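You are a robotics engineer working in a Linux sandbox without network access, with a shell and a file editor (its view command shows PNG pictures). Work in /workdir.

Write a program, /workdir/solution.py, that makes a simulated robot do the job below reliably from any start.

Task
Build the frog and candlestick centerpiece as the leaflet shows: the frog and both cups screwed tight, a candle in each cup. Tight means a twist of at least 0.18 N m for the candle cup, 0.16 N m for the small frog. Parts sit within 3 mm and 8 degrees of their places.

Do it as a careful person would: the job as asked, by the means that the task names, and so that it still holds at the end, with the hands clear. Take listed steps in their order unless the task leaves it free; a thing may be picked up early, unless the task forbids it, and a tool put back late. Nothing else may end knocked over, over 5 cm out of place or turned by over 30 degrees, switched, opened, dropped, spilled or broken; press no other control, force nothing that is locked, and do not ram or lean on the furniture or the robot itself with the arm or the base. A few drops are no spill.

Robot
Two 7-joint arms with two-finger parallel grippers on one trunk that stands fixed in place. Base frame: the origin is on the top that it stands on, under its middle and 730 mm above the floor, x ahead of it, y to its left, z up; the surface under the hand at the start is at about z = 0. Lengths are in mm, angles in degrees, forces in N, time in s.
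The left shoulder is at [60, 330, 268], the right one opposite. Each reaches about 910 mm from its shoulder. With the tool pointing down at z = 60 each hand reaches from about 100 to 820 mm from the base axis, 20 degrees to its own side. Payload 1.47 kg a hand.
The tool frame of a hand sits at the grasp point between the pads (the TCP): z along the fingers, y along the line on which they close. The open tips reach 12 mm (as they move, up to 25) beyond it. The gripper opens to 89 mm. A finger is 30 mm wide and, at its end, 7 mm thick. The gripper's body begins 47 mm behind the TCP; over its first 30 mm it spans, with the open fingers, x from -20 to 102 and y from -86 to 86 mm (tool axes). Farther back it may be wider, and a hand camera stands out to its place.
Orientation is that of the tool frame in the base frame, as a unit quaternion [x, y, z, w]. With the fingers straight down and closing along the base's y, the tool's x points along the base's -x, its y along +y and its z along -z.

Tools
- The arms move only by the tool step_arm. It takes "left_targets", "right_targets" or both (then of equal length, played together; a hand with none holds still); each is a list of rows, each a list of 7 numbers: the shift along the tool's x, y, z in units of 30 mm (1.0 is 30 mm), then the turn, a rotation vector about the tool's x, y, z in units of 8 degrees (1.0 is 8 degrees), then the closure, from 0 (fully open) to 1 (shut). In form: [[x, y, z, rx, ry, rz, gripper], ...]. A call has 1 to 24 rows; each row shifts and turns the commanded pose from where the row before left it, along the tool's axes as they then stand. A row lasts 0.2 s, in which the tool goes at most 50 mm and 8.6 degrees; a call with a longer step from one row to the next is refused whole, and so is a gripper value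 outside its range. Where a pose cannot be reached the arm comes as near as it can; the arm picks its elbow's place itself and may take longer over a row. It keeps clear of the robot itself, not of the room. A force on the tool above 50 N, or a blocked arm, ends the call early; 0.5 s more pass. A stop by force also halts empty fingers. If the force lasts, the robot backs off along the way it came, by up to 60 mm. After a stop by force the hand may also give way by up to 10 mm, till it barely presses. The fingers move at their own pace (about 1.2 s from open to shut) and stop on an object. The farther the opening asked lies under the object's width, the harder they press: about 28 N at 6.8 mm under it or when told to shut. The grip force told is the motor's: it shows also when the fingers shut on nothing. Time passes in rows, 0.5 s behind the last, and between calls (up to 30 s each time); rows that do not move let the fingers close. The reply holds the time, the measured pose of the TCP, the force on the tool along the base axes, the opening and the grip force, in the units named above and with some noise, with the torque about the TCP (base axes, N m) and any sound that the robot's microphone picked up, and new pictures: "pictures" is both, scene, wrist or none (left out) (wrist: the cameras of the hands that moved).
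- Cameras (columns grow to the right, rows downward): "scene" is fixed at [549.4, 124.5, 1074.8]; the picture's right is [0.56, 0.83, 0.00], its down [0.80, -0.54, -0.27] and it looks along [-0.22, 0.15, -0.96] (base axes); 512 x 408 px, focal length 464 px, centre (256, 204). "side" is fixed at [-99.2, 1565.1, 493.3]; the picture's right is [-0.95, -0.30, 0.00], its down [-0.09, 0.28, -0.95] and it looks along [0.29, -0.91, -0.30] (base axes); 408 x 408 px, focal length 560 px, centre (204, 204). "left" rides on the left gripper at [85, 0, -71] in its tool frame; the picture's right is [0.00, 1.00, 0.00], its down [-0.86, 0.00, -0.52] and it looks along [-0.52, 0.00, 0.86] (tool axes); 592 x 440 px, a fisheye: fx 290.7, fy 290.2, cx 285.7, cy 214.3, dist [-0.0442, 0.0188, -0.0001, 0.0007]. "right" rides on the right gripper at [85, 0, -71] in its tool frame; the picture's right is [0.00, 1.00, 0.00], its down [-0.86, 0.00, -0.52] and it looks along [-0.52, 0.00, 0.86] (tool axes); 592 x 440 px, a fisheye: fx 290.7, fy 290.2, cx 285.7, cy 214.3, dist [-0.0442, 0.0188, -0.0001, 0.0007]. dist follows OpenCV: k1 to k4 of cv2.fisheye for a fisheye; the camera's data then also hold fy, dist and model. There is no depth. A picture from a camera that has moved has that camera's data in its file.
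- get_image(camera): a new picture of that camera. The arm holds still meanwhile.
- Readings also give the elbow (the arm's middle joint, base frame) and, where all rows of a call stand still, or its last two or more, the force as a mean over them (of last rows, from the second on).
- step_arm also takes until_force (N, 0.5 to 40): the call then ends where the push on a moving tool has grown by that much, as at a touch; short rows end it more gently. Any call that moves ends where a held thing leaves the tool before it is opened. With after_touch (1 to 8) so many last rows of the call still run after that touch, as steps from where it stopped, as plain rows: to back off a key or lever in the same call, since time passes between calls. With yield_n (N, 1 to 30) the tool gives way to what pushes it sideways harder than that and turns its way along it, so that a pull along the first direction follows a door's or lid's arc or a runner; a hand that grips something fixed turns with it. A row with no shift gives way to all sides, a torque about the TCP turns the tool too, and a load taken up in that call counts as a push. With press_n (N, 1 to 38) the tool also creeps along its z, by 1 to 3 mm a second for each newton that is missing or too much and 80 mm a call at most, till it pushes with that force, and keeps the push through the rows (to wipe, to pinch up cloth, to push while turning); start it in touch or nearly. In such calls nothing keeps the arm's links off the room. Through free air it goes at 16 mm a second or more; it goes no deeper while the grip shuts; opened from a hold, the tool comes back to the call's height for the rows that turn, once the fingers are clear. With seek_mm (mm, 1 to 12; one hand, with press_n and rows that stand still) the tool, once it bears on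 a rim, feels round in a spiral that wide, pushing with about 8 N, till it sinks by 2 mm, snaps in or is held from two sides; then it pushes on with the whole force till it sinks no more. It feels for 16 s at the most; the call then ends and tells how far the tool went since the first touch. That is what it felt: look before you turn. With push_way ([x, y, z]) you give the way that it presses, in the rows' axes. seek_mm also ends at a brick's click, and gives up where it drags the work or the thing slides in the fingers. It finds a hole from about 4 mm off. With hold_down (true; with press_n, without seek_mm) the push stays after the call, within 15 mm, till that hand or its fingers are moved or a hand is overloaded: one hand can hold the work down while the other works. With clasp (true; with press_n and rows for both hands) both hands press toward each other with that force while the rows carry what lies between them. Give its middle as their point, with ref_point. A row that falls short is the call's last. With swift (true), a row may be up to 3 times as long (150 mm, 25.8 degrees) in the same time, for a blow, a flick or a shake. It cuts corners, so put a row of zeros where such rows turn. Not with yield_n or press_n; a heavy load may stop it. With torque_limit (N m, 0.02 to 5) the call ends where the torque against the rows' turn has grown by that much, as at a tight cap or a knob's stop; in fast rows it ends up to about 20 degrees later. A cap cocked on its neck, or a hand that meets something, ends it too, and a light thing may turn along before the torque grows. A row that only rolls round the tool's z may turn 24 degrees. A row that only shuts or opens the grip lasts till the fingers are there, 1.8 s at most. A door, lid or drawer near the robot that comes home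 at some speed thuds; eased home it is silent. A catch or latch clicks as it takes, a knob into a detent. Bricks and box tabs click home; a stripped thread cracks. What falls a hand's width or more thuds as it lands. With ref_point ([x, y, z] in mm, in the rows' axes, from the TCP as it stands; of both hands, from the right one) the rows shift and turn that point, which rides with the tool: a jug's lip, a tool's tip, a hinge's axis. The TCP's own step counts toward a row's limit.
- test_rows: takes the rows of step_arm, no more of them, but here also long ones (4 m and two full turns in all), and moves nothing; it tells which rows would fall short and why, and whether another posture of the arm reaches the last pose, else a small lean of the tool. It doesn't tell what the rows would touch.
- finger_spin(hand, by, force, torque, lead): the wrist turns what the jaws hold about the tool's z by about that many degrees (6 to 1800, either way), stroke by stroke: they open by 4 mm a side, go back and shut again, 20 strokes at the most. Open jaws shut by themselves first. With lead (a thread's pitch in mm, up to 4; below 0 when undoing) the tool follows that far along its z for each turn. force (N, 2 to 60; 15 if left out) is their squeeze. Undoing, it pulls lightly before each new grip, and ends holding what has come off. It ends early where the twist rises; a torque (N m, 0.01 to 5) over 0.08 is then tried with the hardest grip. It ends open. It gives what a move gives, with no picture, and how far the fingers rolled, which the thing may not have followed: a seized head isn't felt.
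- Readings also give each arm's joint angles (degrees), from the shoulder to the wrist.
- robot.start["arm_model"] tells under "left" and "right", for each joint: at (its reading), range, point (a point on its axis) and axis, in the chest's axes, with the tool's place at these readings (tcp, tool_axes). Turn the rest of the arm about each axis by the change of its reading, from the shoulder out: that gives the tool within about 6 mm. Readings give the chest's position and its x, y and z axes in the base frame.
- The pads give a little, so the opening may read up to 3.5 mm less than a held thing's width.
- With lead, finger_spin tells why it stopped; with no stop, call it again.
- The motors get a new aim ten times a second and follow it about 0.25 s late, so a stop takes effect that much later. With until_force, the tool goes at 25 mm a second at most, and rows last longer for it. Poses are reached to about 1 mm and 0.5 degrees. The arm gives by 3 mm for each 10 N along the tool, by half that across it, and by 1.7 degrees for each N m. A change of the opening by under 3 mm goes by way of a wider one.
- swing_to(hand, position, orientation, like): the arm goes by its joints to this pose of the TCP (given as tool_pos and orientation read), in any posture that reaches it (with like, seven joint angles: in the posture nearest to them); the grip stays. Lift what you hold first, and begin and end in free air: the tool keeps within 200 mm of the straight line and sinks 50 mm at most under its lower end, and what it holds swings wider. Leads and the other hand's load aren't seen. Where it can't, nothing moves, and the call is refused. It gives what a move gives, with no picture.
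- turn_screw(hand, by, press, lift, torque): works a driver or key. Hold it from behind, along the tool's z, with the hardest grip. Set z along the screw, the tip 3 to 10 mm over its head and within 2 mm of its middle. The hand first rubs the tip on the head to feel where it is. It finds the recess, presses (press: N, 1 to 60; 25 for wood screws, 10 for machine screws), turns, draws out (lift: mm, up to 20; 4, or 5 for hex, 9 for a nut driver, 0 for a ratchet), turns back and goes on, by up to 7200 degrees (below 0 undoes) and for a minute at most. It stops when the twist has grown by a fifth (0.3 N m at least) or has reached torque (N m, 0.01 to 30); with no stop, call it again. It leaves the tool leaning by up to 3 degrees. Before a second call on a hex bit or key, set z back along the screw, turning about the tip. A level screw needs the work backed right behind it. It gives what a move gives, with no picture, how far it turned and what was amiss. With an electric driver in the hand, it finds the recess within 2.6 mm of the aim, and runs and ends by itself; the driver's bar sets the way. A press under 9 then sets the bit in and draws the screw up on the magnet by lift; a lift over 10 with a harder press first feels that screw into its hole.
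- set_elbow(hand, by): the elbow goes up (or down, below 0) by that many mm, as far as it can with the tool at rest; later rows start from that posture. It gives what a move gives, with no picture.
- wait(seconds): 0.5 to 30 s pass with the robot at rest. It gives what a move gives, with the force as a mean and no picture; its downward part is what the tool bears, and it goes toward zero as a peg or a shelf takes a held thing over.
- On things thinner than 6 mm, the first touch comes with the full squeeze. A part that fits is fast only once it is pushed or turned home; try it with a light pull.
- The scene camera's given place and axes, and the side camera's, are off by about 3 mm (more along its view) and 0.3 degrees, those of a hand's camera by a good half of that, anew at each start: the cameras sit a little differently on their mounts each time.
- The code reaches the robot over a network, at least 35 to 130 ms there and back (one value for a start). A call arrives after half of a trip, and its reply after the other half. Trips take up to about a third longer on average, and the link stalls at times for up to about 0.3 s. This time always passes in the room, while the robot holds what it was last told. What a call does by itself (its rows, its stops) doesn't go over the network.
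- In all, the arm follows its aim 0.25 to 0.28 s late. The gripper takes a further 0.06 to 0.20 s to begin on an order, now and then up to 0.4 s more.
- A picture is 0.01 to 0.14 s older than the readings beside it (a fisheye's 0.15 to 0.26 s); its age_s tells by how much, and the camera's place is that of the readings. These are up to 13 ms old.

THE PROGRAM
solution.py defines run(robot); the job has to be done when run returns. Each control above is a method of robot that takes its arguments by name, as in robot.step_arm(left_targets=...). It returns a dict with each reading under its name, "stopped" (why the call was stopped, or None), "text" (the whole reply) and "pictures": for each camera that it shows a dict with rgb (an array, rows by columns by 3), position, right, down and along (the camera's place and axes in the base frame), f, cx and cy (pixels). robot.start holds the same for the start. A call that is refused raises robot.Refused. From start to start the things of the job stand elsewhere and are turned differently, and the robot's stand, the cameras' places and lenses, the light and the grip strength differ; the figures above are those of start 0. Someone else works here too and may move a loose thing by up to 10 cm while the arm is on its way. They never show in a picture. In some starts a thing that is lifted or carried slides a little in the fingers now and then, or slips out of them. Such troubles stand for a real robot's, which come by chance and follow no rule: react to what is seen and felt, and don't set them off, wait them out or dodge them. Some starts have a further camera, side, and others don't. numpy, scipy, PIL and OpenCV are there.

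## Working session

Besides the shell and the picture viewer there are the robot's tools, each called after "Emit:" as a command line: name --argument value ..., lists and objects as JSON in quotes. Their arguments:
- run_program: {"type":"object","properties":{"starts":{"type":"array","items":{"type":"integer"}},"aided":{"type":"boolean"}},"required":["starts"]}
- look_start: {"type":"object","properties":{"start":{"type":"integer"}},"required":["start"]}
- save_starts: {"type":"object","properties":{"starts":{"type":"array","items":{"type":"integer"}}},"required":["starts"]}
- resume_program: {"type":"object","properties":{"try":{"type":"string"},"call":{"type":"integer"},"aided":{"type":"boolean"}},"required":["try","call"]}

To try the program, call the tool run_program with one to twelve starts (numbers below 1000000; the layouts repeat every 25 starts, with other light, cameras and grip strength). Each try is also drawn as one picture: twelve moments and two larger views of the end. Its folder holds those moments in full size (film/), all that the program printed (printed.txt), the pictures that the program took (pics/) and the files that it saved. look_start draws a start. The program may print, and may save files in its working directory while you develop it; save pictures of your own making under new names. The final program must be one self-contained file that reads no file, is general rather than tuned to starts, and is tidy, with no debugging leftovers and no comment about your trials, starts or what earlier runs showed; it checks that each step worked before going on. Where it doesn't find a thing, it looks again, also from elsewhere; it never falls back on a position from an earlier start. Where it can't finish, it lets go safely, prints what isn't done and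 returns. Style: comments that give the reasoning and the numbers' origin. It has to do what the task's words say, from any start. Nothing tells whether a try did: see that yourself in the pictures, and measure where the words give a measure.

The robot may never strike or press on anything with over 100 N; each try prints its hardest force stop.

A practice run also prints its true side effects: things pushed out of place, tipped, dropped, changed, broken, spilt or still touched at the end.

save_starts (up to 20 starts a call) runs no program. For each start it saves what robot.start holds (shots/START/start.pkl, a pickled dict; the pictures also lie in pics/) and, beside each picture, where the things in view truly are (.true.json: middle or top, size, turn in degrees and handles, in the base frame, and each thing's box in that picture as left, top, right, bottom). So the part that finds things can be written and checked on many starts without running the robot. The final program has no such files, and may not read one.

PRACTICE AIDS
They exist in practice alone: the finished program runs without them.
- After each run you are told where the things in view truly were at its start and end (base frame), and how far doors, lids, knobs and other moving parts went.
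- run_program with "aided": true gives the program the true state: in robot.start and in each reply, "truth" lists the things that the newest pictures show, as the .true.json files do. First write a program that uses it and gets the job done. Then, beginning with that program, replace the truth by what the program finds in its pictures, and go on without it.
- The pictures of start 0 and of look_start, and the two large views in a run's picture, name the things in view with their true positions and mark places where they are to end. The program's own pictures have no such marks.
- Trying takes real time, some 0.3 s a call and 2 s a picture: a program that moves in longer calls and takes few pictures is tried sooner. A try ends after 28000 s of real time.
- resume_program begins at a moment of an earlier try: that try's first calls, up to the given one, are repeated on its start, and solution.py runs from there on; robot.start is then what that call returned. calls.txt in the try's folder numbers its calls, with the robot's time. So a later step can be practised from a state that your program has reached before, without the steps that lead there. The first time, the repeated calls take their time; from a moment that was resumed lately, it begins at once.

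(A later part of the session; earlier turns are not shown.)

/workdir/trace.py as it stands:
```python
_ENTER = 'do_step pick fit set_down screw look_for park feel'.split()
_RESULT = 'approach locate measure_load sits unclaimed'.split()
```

```bash
cd /workdir && ls && cat build.sh && wc -l src/*.py && cat src/p0_head.py src/p4_hand.py
```

```text
_m.py
base_exp.py
both.sh
build.sh
cal0.py
camlib.py
colstat.py
dev.py
fit1.py
kin.py
mont.py
old
pics
prof.py
proto_common.py
runs
shots
solution.py
src
start0
surv
t_cal.py
t_cal2.py
t_cls.py
t_inv.py
t_mos.py
t_plan.py
t_pole.py
t_room.py
t_surv.py
t_tri.py
trace.py
truthlib.py
view
wrap.py
#!/bin/bash
cd /workdir
cat src/p*.py > solution.py
if [ "$1" != final ]; then cat trace.py wrap.py >> solution.py; [ -n "$1" ] && cat $1 >> solution.py; fi
python3 -c "import solution" && wc -l solution.py
  110 src/p0_head.py
  222 src/p1_view.py
  229 src/p2_find.py
  105 src/p3_table.py
  116 src/p4_hand.py
  399 src/p5_job.py
 1181 total
"""Builds the frog and candlestick centerpiece with two arms and their wrist cameras.

The table is surveyed once; then each part is looked at from close by, gripped, carried to
its rod, felt onto it and checked. Lengths are in mm, angles in degrees, forces in N.
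"""
from collections import namedtuple

import cv2
import numpy as np
from scipy.optimize import least_squares, linear_sum_assignment
from scipy.spatial.transform import Rotation

# ------------------------------------------------------------------------------------ the kit

Kind = namedtuple("Kind", "colour profile width reach")


def ball_profile(radius, height):
    """Outline of a ball that is cut flat at both ends of its bore."""
    return [(np.sqrt(radius ** 2 - (z - height / 2) ** 2), z) for z in np.linspace(0, height, 7)]


# profile: (radius, height) corners of the turned outline, measured on close-up pictures.
# width: where the pads meet the part. reach: how high over the part's underside the finger tips
# end. Flat parts need all the depth there is; balls and the vase are held round their widest
# girth; the stem by its straight neck, as the jaws would squeeze its cone out; cups and candles
# high enough for the tips to clear the pan and the cup below them.
KINDS = {
    "finial foot": Kind("green", [(28, 0), (28, 8), (15, 13), (15, 17)], 56, 1.5),
    "tapered stem": Kind("green", [(16, 0), (16, 3), (10.5, 17), (10.5, 22)], 21, 13),
    "finial collar": Kind("green", [(14, 0), (18, 4), (18, 6), (13, 10)], 36, 1.5),
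    "finial ball": Kind("green", ball_profile(28, 50), 56, 11),
    "frog": Kind("green", [(20, 0), (20, 7), (21, 20), (17, 42), (9, 56)], 43, 1.5),
    "round foot": Kind("white", [(25, 0), (25, 7), (11.5, 14), (11.5, 18)], 50, 1.5),
    "ball bead": Kind("brown", ball_profile(17, 29), 34, 3),
    "vase spindle": Kind("white", [(10, 0), (16, 7), (17.5, 15), (16, 24), (9, 42), (12, 48), (12, 52)], 35, 4),
    "spacer ring": Kind("brass", [(16, 0), (17, 1.5), (17, 7), (15.5, 9)], 34, 1.5),
    "spool spindle": Kind("blue", [(15, 0), (15, 5), (9, 15), (15, 25), (15, 30)], 30, 1.5),
    "drip pan": Kind("brass", [(14, 0), (25, 6), (25, 10), (24, 11)], 50, 1.5),
    "candle cup": Kind("brass", [(15.5, 0), (15.5, 31), (16.5, 32), (16.5, 34)], 31, 6),
    "candle": Kind("white", [(11, 0), (11, 80)], 22, 40),
}
HEIGHT = {name: kind.profile[-1][1] for name, kind in KINDS.items()}
RADIUS = {name: max(r for r, _ in kind.profile) for name, kind in KINDS.items()}
SCREWED = ("frog", "candle cup")
THREADED = tuple(name for name in KINDS if name not in (*SCREWED, "candle"))  # these slide down a rod
BORE = {name: 3.6 for name in THREADED} | {"candle cup": 11.5}  # radius of the hole on top

BASE_SIZE = (300, 90, 22)
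RODS = {"tall": (105, 179.5), "middle": (0, 128), "short": (-105, 140)}  # along the base, tip height

# The leaflet's steps 2 to 10, in its order.
STEPS = (
    [(name, "middle") for name in ("finial foot", "tapered stem", "finial collar", "finial ball", "frog")]
    + [(name, "tall") for name in ("round foot", "ball bead", "vase spindle", "spacer ring",
                                   "spool spindle", "drip pan")]
    + [(name, "short") for name in ("round foot", "vase spindle", "ball bead", "drip pan")]
    + [("candle cup", "tall"), ("candle cup", "short"), ("candle", "short"), ("candle", "tall")]
)

# ----------------------------------------------------------------------------------- geometry

UP = np.array([0.0, 0.0, 1.0])
DOWN = np.diag([-1.0, 1.0, -1.0])  # the tool's axes with the fingers straight down


def turn(axis, angle):
    return Rotation.from_euler(axis, angle, degrees=True).as_matrix()


def spin(vector):
    return Rotation.from_rotvec(vector, degrees=True).as_matrix()


def spin_of(matrix):
    return Rotation.from_matrix(matrix).as_rotvec(degrees=True)


def wrap(angle):
    return (angle + 180) % 360 - 180


def heading(angle):
    return np.stack([np.cos(np.radians(angle)), np.sin(np.radians(angle)), 0.0 * angle], -1)


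def bearing(vector):
    return np.degrees(np.arctan2(vector[1], vector[0]))


def unit(vectors):
    return vectors / np.maximum(np.linalg.norm(vectors, axis=-1, keepdims=True), 1e-9)


def apart(p, q):
    """Distance between two points as seen from above."""
    return float(np.hypot(p[0] - q[0], p[1] - q[1]))


def ramp(x, zero, one):
    return np.clip((x - zero) / (one - zero), 0, 1)


def circles(profile, foot, axis=UP, count=32):
    """Points on the circles of a turned outline whose underside has its middle at foot."""
    u = unit(np.cross(axis, [1, 0, 0] if abs(axis[0]) < 0.9 else [0, 1, 0]))
    angles = np.linspace(0, 2 * np.pi, count, endpoint=False)[:, None]
    ring = np.cos(angles) * u + np.sin(angles) * np.cross(axis, u)
    return np.concatenate([foot + z * axis + r * ring for r, z in profile])



# ------------------------------------------------------------------------------------- the arms

MOST_TWIST = 130  # the last joint ends at 175, and the elbow's swing adds up to 40 to it


class Setback(Exception):
    """A move did not go as planned; the step is begun afresh."""


def tool_axes(yaw, lean=0.0):
    """The tool's axes with its camera toward yaw; a lean tips the wrist that way too."""
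    return turn("z", yaw + 180) @ turn("y", -lean) @ DOWN


def blend(start, end, stride):
    """Poses along a straight move, at most stride mm and 8 degrees apart."""
    rotation = spin_of(start[1].T @ end[1])
    count = max(1, int(np.ceil(max(np.linalg.norm(end[0] - start[0]) / stride, np.linalg.norm(rotation) / 8))))
    return [(start[0] + share * (end[0] - start[0]), start[1] @ spin(share * rotation))
            for share in np.arange(1, count + 1) / count]


class Hand:
    """One arm. aim is its commanded pose, from which the rows of the next call count."""

    def __init__(self, robot, side):
        self.robot, self.side, self.shoulder = robot, side, SHOULDERS[side]
        self.outward = np.sign(self.shoulder[1])
        self.mount, self.load = np.zeros(6), None
        self.read(robot.start, resync=True)
        self.closure = 1 - min(self.opening / 89, 1)

    def read(self, reply, resync):
        self.position, self.force, self.joints = (np.array(reply[f"{self.side}_{key}"])
                                                  for key in ("tool_pos", "ft_force", "joint angles"))
        self.axes = Rotation.from_quat(reply[f"{self.side}_orientation"]).as_matrix()
        self.opening, self.stopped = reply[f"{self.side}_opening"], reply["stopped"]
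        if resync:
            self.aim = self.position, self.axes

    def rows(self, poses):
        return [[*(axes.T @ (position - start) / 30).tolist(), *(spin_of(axes.T @ turned) / 8).tolist(), self.closure]
                for (start, axes), (position, turned) in zip([self.aim, *poses], poses)]

    def follow(self, poses, **options):
        """Moves through the poses. True if a touch, or anything else, ended the move early."""
        for first in range(0, len(poses), 24):
            some = poses[first:first + 24]
            reply = self.robot.step_arm(**{f"{self.side}_targets": self.rows(some)}, pictures="none", **options)
            self.aim = some[-1]
            # After these the arm takes its measured pose for the commanded one.
            self.read(reply, reply["stopped"] or "out of reach" in reply["text"] or {"press_n", "yield_n"} & set(options))
            if self.stopped:
                return True
        return False

    def go(self, position, axes=None, stride=45, rest=0, **options):
        end = position, self.aim[1] if axes is None else axes
        return self.follow(blend(self.aim, end, stride) + [end] * rest, **options)

    def settle(self, position, axes, within=0.4, **options):
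        """A move ends up to 4 mm off; a few small corrections bring that under half a millimetre."""
        for _ in range(4):
            error, twist = self.position - position, spin_of(axes.T @ self.axes)
            if np.abs(error).max() < within and np.abs(twist).max() < 0.6:
                break
            self.aim = position + 0.7 * error, axes @ spin(0.7 * twist)
            if self.go(position, axes, **options):
                return True
        self.aim = position, axes
        return False

    def open_to(self, opening):
        self.closure = float(np.clip(1 - opening / 89, 0, 1))

    def fingers(self, opening):
        self.open_to(opening)
        self.follow([self.aim])

    def look(self):
        return View(self.robot.get_image(camera=self.side)["pictures"][self.side], self)

    def round_shoulder(self, azimuth, radius, height, twist):
        """A pose with the fingers down; twist 0 has the camera facing away from the shoulder."""
        return self.shoulder + radius * heading(azimuth) + height * UP, tool_axes(azimuth + twist)

    def polar(self, pose):
        azimuth = bearing(pose[0] - self.shoulder)
        return np.array([azimuth, apart(pose[0], self.shoulder), pose[0][2], wrap(bearing(pose[1][:, 0]) - azimuth)])

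    def arc(self, end, pace=1.0):
        """Poses round the shoulder to an upright pose, so that the wrist never passes close to it
        and the last joint turns the way that it can. A pace over 1 turns the wrist late."""
        first, last = self.polar(self.aim), self.polar(end)
        first[3] = self.joints[6] + wrap(first[3] - self.joints[6])
        shares = np.linspace(0, 1, 200)[:, None]
        path = first + np.column_stack([shares, shares, shares, shares ** pace]) * (last - first)
        places = self.shoulder + path[:, 1:2] * heading(path[:, 0]) + path[:, 2:3] * UP
        places[:, 0] = np.minimum(places[:, 0], max(self.aim[0][0], end[0][0], 450))  # short of the leaflets
        yaws = path[:, 0] + path[:, 3]
        effort = np.cumsum([0, *np.maximum(np.linalg.norm(np.diff(places, axis=0), axis=1) / 45, np.abs(np.diff(yaws)) / 7.5)])
        marks = np.linspace(0, effort[-1], int(effort[-1]) + 2)[1:]
        return [(np.array([np.interp(mark, effort, column) for column in places.T]), tool_axes(np.interp(mark, effort, yaws)))
                for mark in marks]

    def reaches(self, positions, axes):
        """By test_rows, the wrist (280 mm behind the TCP) must stay 205 mm from the shoulder's axis,
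        and the joint before it (76 mm inboard) within 650 mm of the shoulder."""
        wrist = positions - 280 * axes[..., 2] - self.shoulder
        radius = np.hypot(wrist[..., 0], wrist[..., 1])
        return (radius > 205) & (np.hypot(radius - 76, wrist[..., 2] - 268) < 650) & (wrist[..., 0] > -0.45 * radius)

    def can_follow(self, poses):
        return "every row" in self.robot.test_rows(**{f"{self.side}_targets": self.rows(poses)})["text"]
```

```bash
cd /workdir && cat src/p5_job.py
```

```text
# -------------------------------------------------------------------------------------- the job

# A held part: the middle of its underside in the tool frame, and the lean that sets it upright.
Load = namedtuple("Load", "name foot lean")
# How a hand gets to its work: gate is a pose at carrying height, hover is where it takes a look.
Way = namedtuple("Way", "score hand gate hover goal load")

LIGHT_TOUCH = 3  # seven times the force reading's noise


class GiveUp(Exception):
    """The job can't be finished."""


def grasp(name, lean):
    """How a part sits in the fingers when it is taken off the table at this lean. A leaning finger
    is lowest at one corner (15 mm from its middle), so the part is taken 6 mm inside that corner."""
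    kind = KINDS[name]
    pad = np.array([9 * np.sign(lean), 0, finger_tip(kind.width)])
    height = kind.reach + 6 * abs(np.sin(np.radians(lean)))
    return Load(name, pad - height * tool_axes(0, lean).T @ UP, lean)


def wide(name):
    """An opening with 7 mm to spare on each side."""
    return 2 * RADIUS[name] + 14


class Job:
    def __init__(self, robot):
        self.robot, self.hands = robot, [Hand(robot, side) for side in SHOULDERS]
        self.calibration, self.table, self.busy = Calibration(self.hands), None, None

    # ---- getting about

    def carrying_height(self, load=None):
        """30 mm between the tallest thing and the finger tips, or the rim of a tilted load."""
        tallest = max(self.table.top(rod) for rod in RODS) if self.table else 0
        return max(270, tallest + 30 + (load.foot[2] + 12 if load else 25))

    def park(self, hand):
        hand.go(np.array([*hand.aim[0][:2], max(hand.aim[0][2], self.carrying_height(hand.load))]))
        twist = np.clip(hand.joints[6], -90, 90)
        self.travel(hand, hand.round_shoulder(90 * hand.outward, 380, 340, twist))

    def call_up(self, hand):
        """One arm works at a time; the other waits out at its side."""
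        if self.busy not in (None, hand):
            self.park(self.busy)
        self.busy = hand

    def roomiest_arc(self, hand, gate):
        arcs = [hand.arc(gate, pace) for pace in (1, 0.5, 2, 0.25, 4)]
        if self.table is None:
            return arcs[0]
        shape = hand_shape(hand.opening)
        return max(arcs, key=lambda arc: self.table.clearance(hand, *map(np.array, zip(*arc)), shape).min())

    def travel(self, hand, gate, rest=0):
        if hand.follow(self.roomiest_arc(hand, gate) + [gate] * rest):
            raise Setback(hand.stopped)

    def ways(self, hand, load, target, back, ignore, twists=range(-MOST_TWIST, MOST_TWIST + 1, 10)):
        """Every way for this hand to bring a load's foot to target, scored by the room it leaves.
        Rods are come at from straight above; the table along the fingers, from back mm away."""
        azimuth, twists = bearing(target - hand.shoulder), np.array(twists)
        axes = np.array([tool_axes(azimuth + twist, load.lean) for twist in twists])
        goals = target - axes @ load.foot
        hovers = goals + back * (UP if ignore in RODS else -axes[..., 2])
        usable = hand.reaches(goals, axes) & hand.reaches(hovers, axes)
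        if not usable.any():
            return []
        twists, axes, goals, hovers = twists[usable], axes[usable], goals[usable], hovers[usable]
        height = self.carrying_height(load)
        out = (hovers - hand.shoulder) * [1, 1, 0]
        radius = np.clip(np.linalg.norm(out, axis=1, keepdims=True), 240, 70 + np.sqrt(650 ** 2 - (height + 12) ** 2))
        gates = hand.shoulder + radius * unit(out) + np.maximum(hovers[:, 2:], height) * UP
        gates[:, 0] = np.minimum(gates[:, 0], 560)  # the sill is at carrying height
        stations = [(gates + share * (hovers - gates), np.array([tool_axes(azimuth + twist, share * load.lean) for twist in twists]))
                    for share in (0, 0.35, 0.7)] + [(hovers + share * (goals - hovers), axes) for share in (0, 0.4, 0.7, 1)]
        rim = circles([(RADIUS[load.name], 3)], load.foot, axes[0].T @ UP, 8)
        shape = np.vstack([hand_shape(wide(load.name)), np.column_stack([rim, np.full(8, -6)])])
        room = self.table.clearance(hand, *map(np.array, zip(*stations)), shape, ignore).min(0)
        scores = room + np.minimum(room - 3, 0) * 3 - np.abs(twists) / 60 - abs(load.lean) / 4
        return [Way(score, hand, (gate, tool_axes(azimuth + twist)), (hover, turned), (goal, turned), load)
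                for score, twist, gate, hover, goal, turned in zip(scores, twists, gates, hovers, goals, axes)]

    def approach(self, ways):
        """Takes the best way that the arm can really follow as far as its hover pose."""
        for way in sorted(ways, key=lambda way: -way.score)[:25]:
            hand = way.hand
            if way.score < -20:
                break
            self.call_up(hand)
            if hand.can_follow(self.roomiest_arc(hand, way.gate)[::-3][::-1] + [way.hover, way.goal]):
                if hand.load is None:
                    hand.open_to(wide(way.load.name))
                hand.go(np.array([*hand.aim[0][:2], max(hand.aim[0][2], self.carrying_height(hand.load))]))
                self.travel(hand, way.gate)
                guard = {"until_force": 2 * LIGHT_TOUCH} if way.score < 3 else {}
                if hand.go(*way.hover, rest=2, **guard):
                    self.withdraw(way, hover=False)
                    raise Setback(hand.stopped)
                return way
        raise Setback("no way there")

    def withdraw(self, way, hover=True):
        if hover:
            way.hand.go(*way.hover, stride=20)
        way.hand.go(*way.gate)

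    # ---- looking

    def sweep(self, hands):
        """Pictures of the whole table: each hand swings out and back with its camera turned to
        one side and then to the other, so that every spot is seen from several directions."""
        views = []
        for hand in hands:
            self.call_up(hand)
            twist, azimuths = 90 * np.sign(hand.joints[6] or 1), [90, 55, 20, -15, -50]
            hand.open_to(89)
            for azimuth, turned in ([(azimuth, twist) for azimuth in azimuths] + [(-50, 0)]
                                    + [(azimuth, -twist) for azimuth in azimuths[::-1]]):
                self.travel(hand, hand.round_shoulder(azimuth * hand.outward, 380, self.carrying_height() + 20, turned), rest=2)
                views.append(hand.look())
        return views

    def survey(self):
        for hand in self.hands:
            hand.go(np.array([*hand.position[:2], 340]))
        for hand in sorted(self.hands, key=lambda hand: -hand.outward * hand.polar(hand.aim)[0]):
            self.park(hand)
        names = [name for name, _ in STEPS]
        views = [View(self.robot.get_image(camera="scene")["pictures"]["scene"])] + self.sweep(self.hands)
        sighted = sight_parts(views, set(names))
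        for part in take_stock(sighted, names):
            for view in views:
                self.calibration.add(view, part)
        self.calibration.solve()
        for view in views[1:]:
            view.remount(view.hand.mount)
        base = find_base(views)
        if base is None:
            raise GiveUp("the base was not found")
        self.table = Table(views, base, take_stock([fit_part(views, part.name, part.foot, 6) for part in sighted], names))

    def unclaimed(self, views, name, least, but=None):
        """The best-fitting part of this kind that isn't on the list already."""
        for part in sight_parts(views, [name]):
            if part.score > least and all(apart(part.foot, other.foot) > 22 for other in self.table.parts if other is not but):
                if self.table.gaps(part.foot + 5 * UP, None, but) > 0:
                    return part
        return None

    def check_neighbours(self, view, target):
        """Someone may have moved a part near the hand's way. True if one is now elsewhere."""
        moved = False
        for index, part in enumerate(self.table.parts):
            if part is not target and apart(part.foot, view.tcp) < 200 and in_view(view, part.name, part.foot, 0.9):
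                if fit_part([view], part.name, part.foot, 5).score < 0.3:
                    found = self.unclaimed([view], part.name, 0.6, part)
                    if found and 8 < apart(found.foot, part.foot) < 130:
                        self.table.parts[index], moved = found, True
        return moved

    def look_for(self, name, near):
        """Looks round a place from three sides, then over the whole table."""
        hand = min(self.hands, key=lambda hand: abs(apart(near, hand.shoulder) - 350))
        self.call_up(hand)
        hand.open_to(89)
        azimuth, radius = bearing(near - hand.shoulder), np.clip(apart(near, hand.shoulder) - 40, 280, 480)
        views, side = [], np.sign(hand.joints[6] or 1)
        for twist in (100 * side, 0, -100 * side):
            self.travel(hand, hand.round_shoulder(np.clip(azimuth * hand.outward, -60, 100) * hand.outward, radius,
                                                  self.carrying_height(), twist), rest=2)
            views.append(hand.look())
        part = self.unclaimed(views, name, 0.55) or self.unclaimed(views + self.sweep(self.hands), name, 0.55)
        if part is None:
            raise GiveUp(f"the {name} was not found")
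        self.table.parts.append(part)

    def locate(self, view, part, span):
        """A part's place from one close picture, by its bore where it has one; None if it is gone."""
        seen = fit_part([view], part.name, part.foot, span)
        if seen.score < FAIR_FIT:
            return None
        if apart(seen.foot, part.foot) > 4:
            part.place = seen.foot.copy()
        part.foot = seen.foot
        self.calibration.add(view, part)
        pixel = find_bore(view, part.name, part.foot) if part.name in THREADED else None
        if pixel is not None:
            part.foot = view.on_level(pixel, HEIGHT[part.name]) * [1, 1, 0]
        return part.foot

    # ---- taking and setting down

    def rod_ways(self, hand, load, rod):
        if load.name in SCREWED and abs(load.lean) > 2:
            return []
        lowest = self.lowest(load, rod)
        back = self.table.top(rod) + 60 - lowest
        if load.name in SCREWED:  # the wrist begins wound up, so that it can start the thread in one go
            return self.ways(hand, load, self.table.base.rod(rod, lowest), back, rod, [100, 110, 120])
        return self.ways(hand, load, self.table.base.rod(rod, lowest), back, rod)

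    def lowest(self, load, rod):
        """How low the load can be taken: to its seat, or till the rod's tip is 4 mm from the palm."""
        return max(self.table.seat(rod), RODS[rod][1] - (load.foot[2] + 43))

    def pick(self, name, rod):
        table, ways, parts = self.table, [], {}
        for hand in self.hands:
            for lean in (0, 10, 15, 20, 25, -10, -15, -20, -25):
                load = grasp(name, lean)
                # Setting a part down on the way is a detour, and so is a change of arms.
                cost = 8 * (not self.rod_ways(hand, load, rod)) + (hand is not self.busy)
                for part in (part for part in table.parts if part.name == name):
                    for way in self.ways(hand, load, part.foot, HEIGHT[name] - KINDS[name].reach + 40, part):
                        ways.append(way._replace(score=way.score - cost))
                        parts[id(ways[-1])] = part
                if lean == 0 and max((way.score for way in ways if way.hand is hand), default=0) > 11:
                    break
        way = self.approach(ways)
        hand, part, (goal, axes) = way.hand, parts[id(way)], way.goal
        planned, view = part.foot.copy(), hand.look()
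        neighbour_moved = self.check_neighbours(view, part)
        if self.locate(view, part, 10) is None:
            self.withdraw(way, hover=False)
            table.parts.remove(part)
            moved = self.unclaimed([view], name, 0.55)
            if moved:
                table.parts.append(moved)
            else:
                self.look_for(name, planned)
            raise Setback(f"the {name} is not where it was")
        if neighbour_moved or apart(part.foot, planned) > 5:
            self.withdraw(way, hover=False)
            raise Setback("something has been moved")
        goal = goal + part.foot - planned
        if (hand.go(goal - 6 * axes[:, 2], axes, until_force=LIGHT_TOUCH)
                or hand.settle(goal, axes, until_force=2 * LIGHT_TOUCH) or self.locate(hand.look(), part, 6) is None):
            self.withdraw(way)
            raise Setback(f"the fingers did not get round the {name}")
        hand.fingers(0)
        if abs(hand.opening - KINDS[name].width) > 4:
            hand.fingers(wide(name))
            self.withdraw(way)
            raise Setback(f"the {name} is not in the grip")
        # The jaws centre the part between them; along the pads it stays where it stood.
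        hand.load = way.load._replace(foot=(part.foot - hand.position) @ hand.axes * [1, 0, 1])
        table.parts.remove(part)
        self.calibration.solve()
        hand.go(hand.aim[0] + 4 * UP)
        self.withdraw(way)
        self.check_load(hand)

    def check_load(self, hand):
        if hand.load and hand.opening < KINDS[hand.load.name].width - 6:
            name, hand.load = hand.load.name, None
            self.look_for(name, hand.position)
            raise Setback(f"the {name} slipped out")

    def set_down(self, hand, rod):
        """Stands the load on a free spot from where an upright hand can take it to its rod."""
        load, table = hand.load, self.table
        takers = [taker for taker in self.hands if self.rod_ways(taker, grasp(load.name, 0), rod)]
        spots = [spot for spot in table.free_spots(table.base.middle)
                 if any(250 < apart(spot, taker.shoulder) < 600 for taker in takers)
                 and 250 < apart(spot, hand.shoulder) < 640 and spot[0] > 130]
        way = self.approach([way for spot in spots[:40:5] for way in self.ways(hand, load, spot, 50, None)])
        self.check_load(hand)
        goal, axes = way.goal
        if hand.go(goal + 8 * UP, until_force=LIGHT_TOUCH) or hand.settle(goal + 5 * UP, axes, 1, until_force=LIGHT_TOUCH):
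            if hand.position[2] > goal[2] + 8:
                self.withdraw(way)
                raise Setback("the spot is not free")
        else:
            hand.go(goal - 6 * UP, stride=1.5, until_force=2)
        table.parts.append(Part(load.name, (hand.position + hand.axes @ load.foot) * [1, 1, 0]))
        hand.load = None
        hand.fingers(wide(load.name))
        self.withdraw(way)

    # ---- fitting

    def underside(self, hand):
        return (hand.position + hand.axes @ hand.load.foot)[2]

    def feel(self, hand, width):
        """Feels round for the hole from where the load bears on a rim, then pushes it in lightly."""
        hand.follow([hand.aim] * 3, press_n=5, seek_mm=width, push_way=(-hand.axes.T @ UP).tolist())

    def measure_load(self, hand, view):
        load = hand.load
        foot, axis = view.tcp + view.tool @ load.foot, view.tool @ tool_axes(0, load.lean).T @ UP
        pad = view.tcp + view.tool[:, 2] * (finger_tip(KINDS[load.name].width) - 3)
        motions = [shift(view.tool[:, 0]), shift(view.tool[:, 2]), lambda points: np.radians(np.cross(view.tool[:, 1], points - pad))]
        step, share = match([(view, *part_edges(view, load.name, foot, axis))], motions, [4, 6, 8])
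        view.hide(load.name, foot, axis)
        return step, share

    def fit(self, hand, ways, rod):
        table, name = self.table, hand.load.name
        way = self.approach(ways)
        self.check_load(hand)
        view = hand.look()
        self.measure_load(hand, view)
        base, share = table.base.refit([view], 6)
        if share < 0.4:
            raise GiveUp("the base has moved")
        table.base, axes, mouth = base, way.goal[1], table.top(rod)

        def holding_at(height):
            return table.base.rod(rod, height) - axes @ hand.load.foot

        if hand.go(holding_at(mouth + 9), axes, until_force=LIGHT_TOUCH) or hand.settle(holding_at(mouth + 4), axes, until_force=LIGHT_TOUCH):
            self.withdraw(way)
            raise Setback("something is in the way above the rod")
        view = hand.look()
        self.measure_load(hand, view)
        table.base.refit([view], 3)
        if hand.go(holding_at(mouth - 8), stride=2, until_force=LIGHT_TOUCH) and self.underside(hand) > mouth - 3.2:
            self.feel(hand, 5)
        self.check_load(hand)
        if self.underside(hand) > mouth - 3:
            hand.go(hand.aim[0] + 10 * UP)
            self.withdraw(way)
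            raise Setback(f"the {name} did not go on")
        if name in SCREWED:
            self.screw(hand)
        else:
            lowest = self.lowest(hand.load, rod)
            drop = self.underside(hand) - lowest + 2 * (lowest == table.seat(rod))
            if drop > 2.5:
                hand.go(hand.aim[0] - drop * UP, stride=5, until_force=6, yield_n=1.5)
        hand.load = None
        hand.fingers(wide(name))
        hand.go(np.array([*hand.aim[0][:2], way.hover[0][2]]), stride=20, rest=2)
        view = hand.look()
        table.base = table.base.refit([view], 5)[0]
        self.sits(view, name, rod)
        table.stacks[rod].append(name)
        self.withdraw(way, hover=False)

    def screw(self, hand):
        start = hand.aim
        hand.follow([(start[0], start[1] @ turn("z", 10 * row)) for row in range(1, 23)],
                    press_n=4, torque_limit=0.15, yield_n=2)
        if not hand.go(hand.aim[0] + 4 * UP, stride=1, until_force=LIGHT_TOUCH):
            raise GiveUp("the thread has not caught")
        for _ in range(4):
            hand.read(self.robot.finger_spin(hand=hand.side, by=1800, force=15, torque=0.3, lead=0.9), True)
            if hand.stopped and "torque asked for" in hand.stopped:
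                return
        raise GiveUp("it does not get tight")

    def sits(self, view, name, rod):
        scores = {}
        for height in np.arange(self.table.seat(rod) - 12, self.table.top(rod), 3):
            foot = self.table.base.rod(rod, height)
            share = match([(view, *part_edges(view, name, foot))], LEVEL_SHIFTS, [0.7, 0.7])[1][0]
            scores[height - self.table.seat(rod)] = (share + colour_fit(view, name, foot)) / 2
        return max(scores, key=scores.get), max(scores.values())

    def do_step(self, name, rod):
        for _ in range(10):
            hand = next((hand for hand in self.hands if hand.load), None)
            try:
                if hand is None:
                    if all(part.name != name for part in self.table.parts):
                        self.look_for(name, self.table.base.middle)
                    self.pick(name, rod)
                elif ways := self.rod_ways(hand, hand.load, rod):
                    return self.fit(hand, ways, rod)
                else:
                    self.set_down(hand, rod)
            except Setback as setback:
                print(f"{name}: {setback}; trying again")
                for hand in self.hands:
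                    try:
                        self.check_load(hand)
                    except Setback:
                        pass
        raise GiveUp(f"the {name} could not be put on the {rod} rod")


def run(robot):
    job = Job(robot)
    try:
        job.survey()
        for name, rod in STEPS:
            job.do_step(name, rod)
        job.park(job.busy)
        print("done")
    except GiveUp as trouble:
        print(trouble)
```

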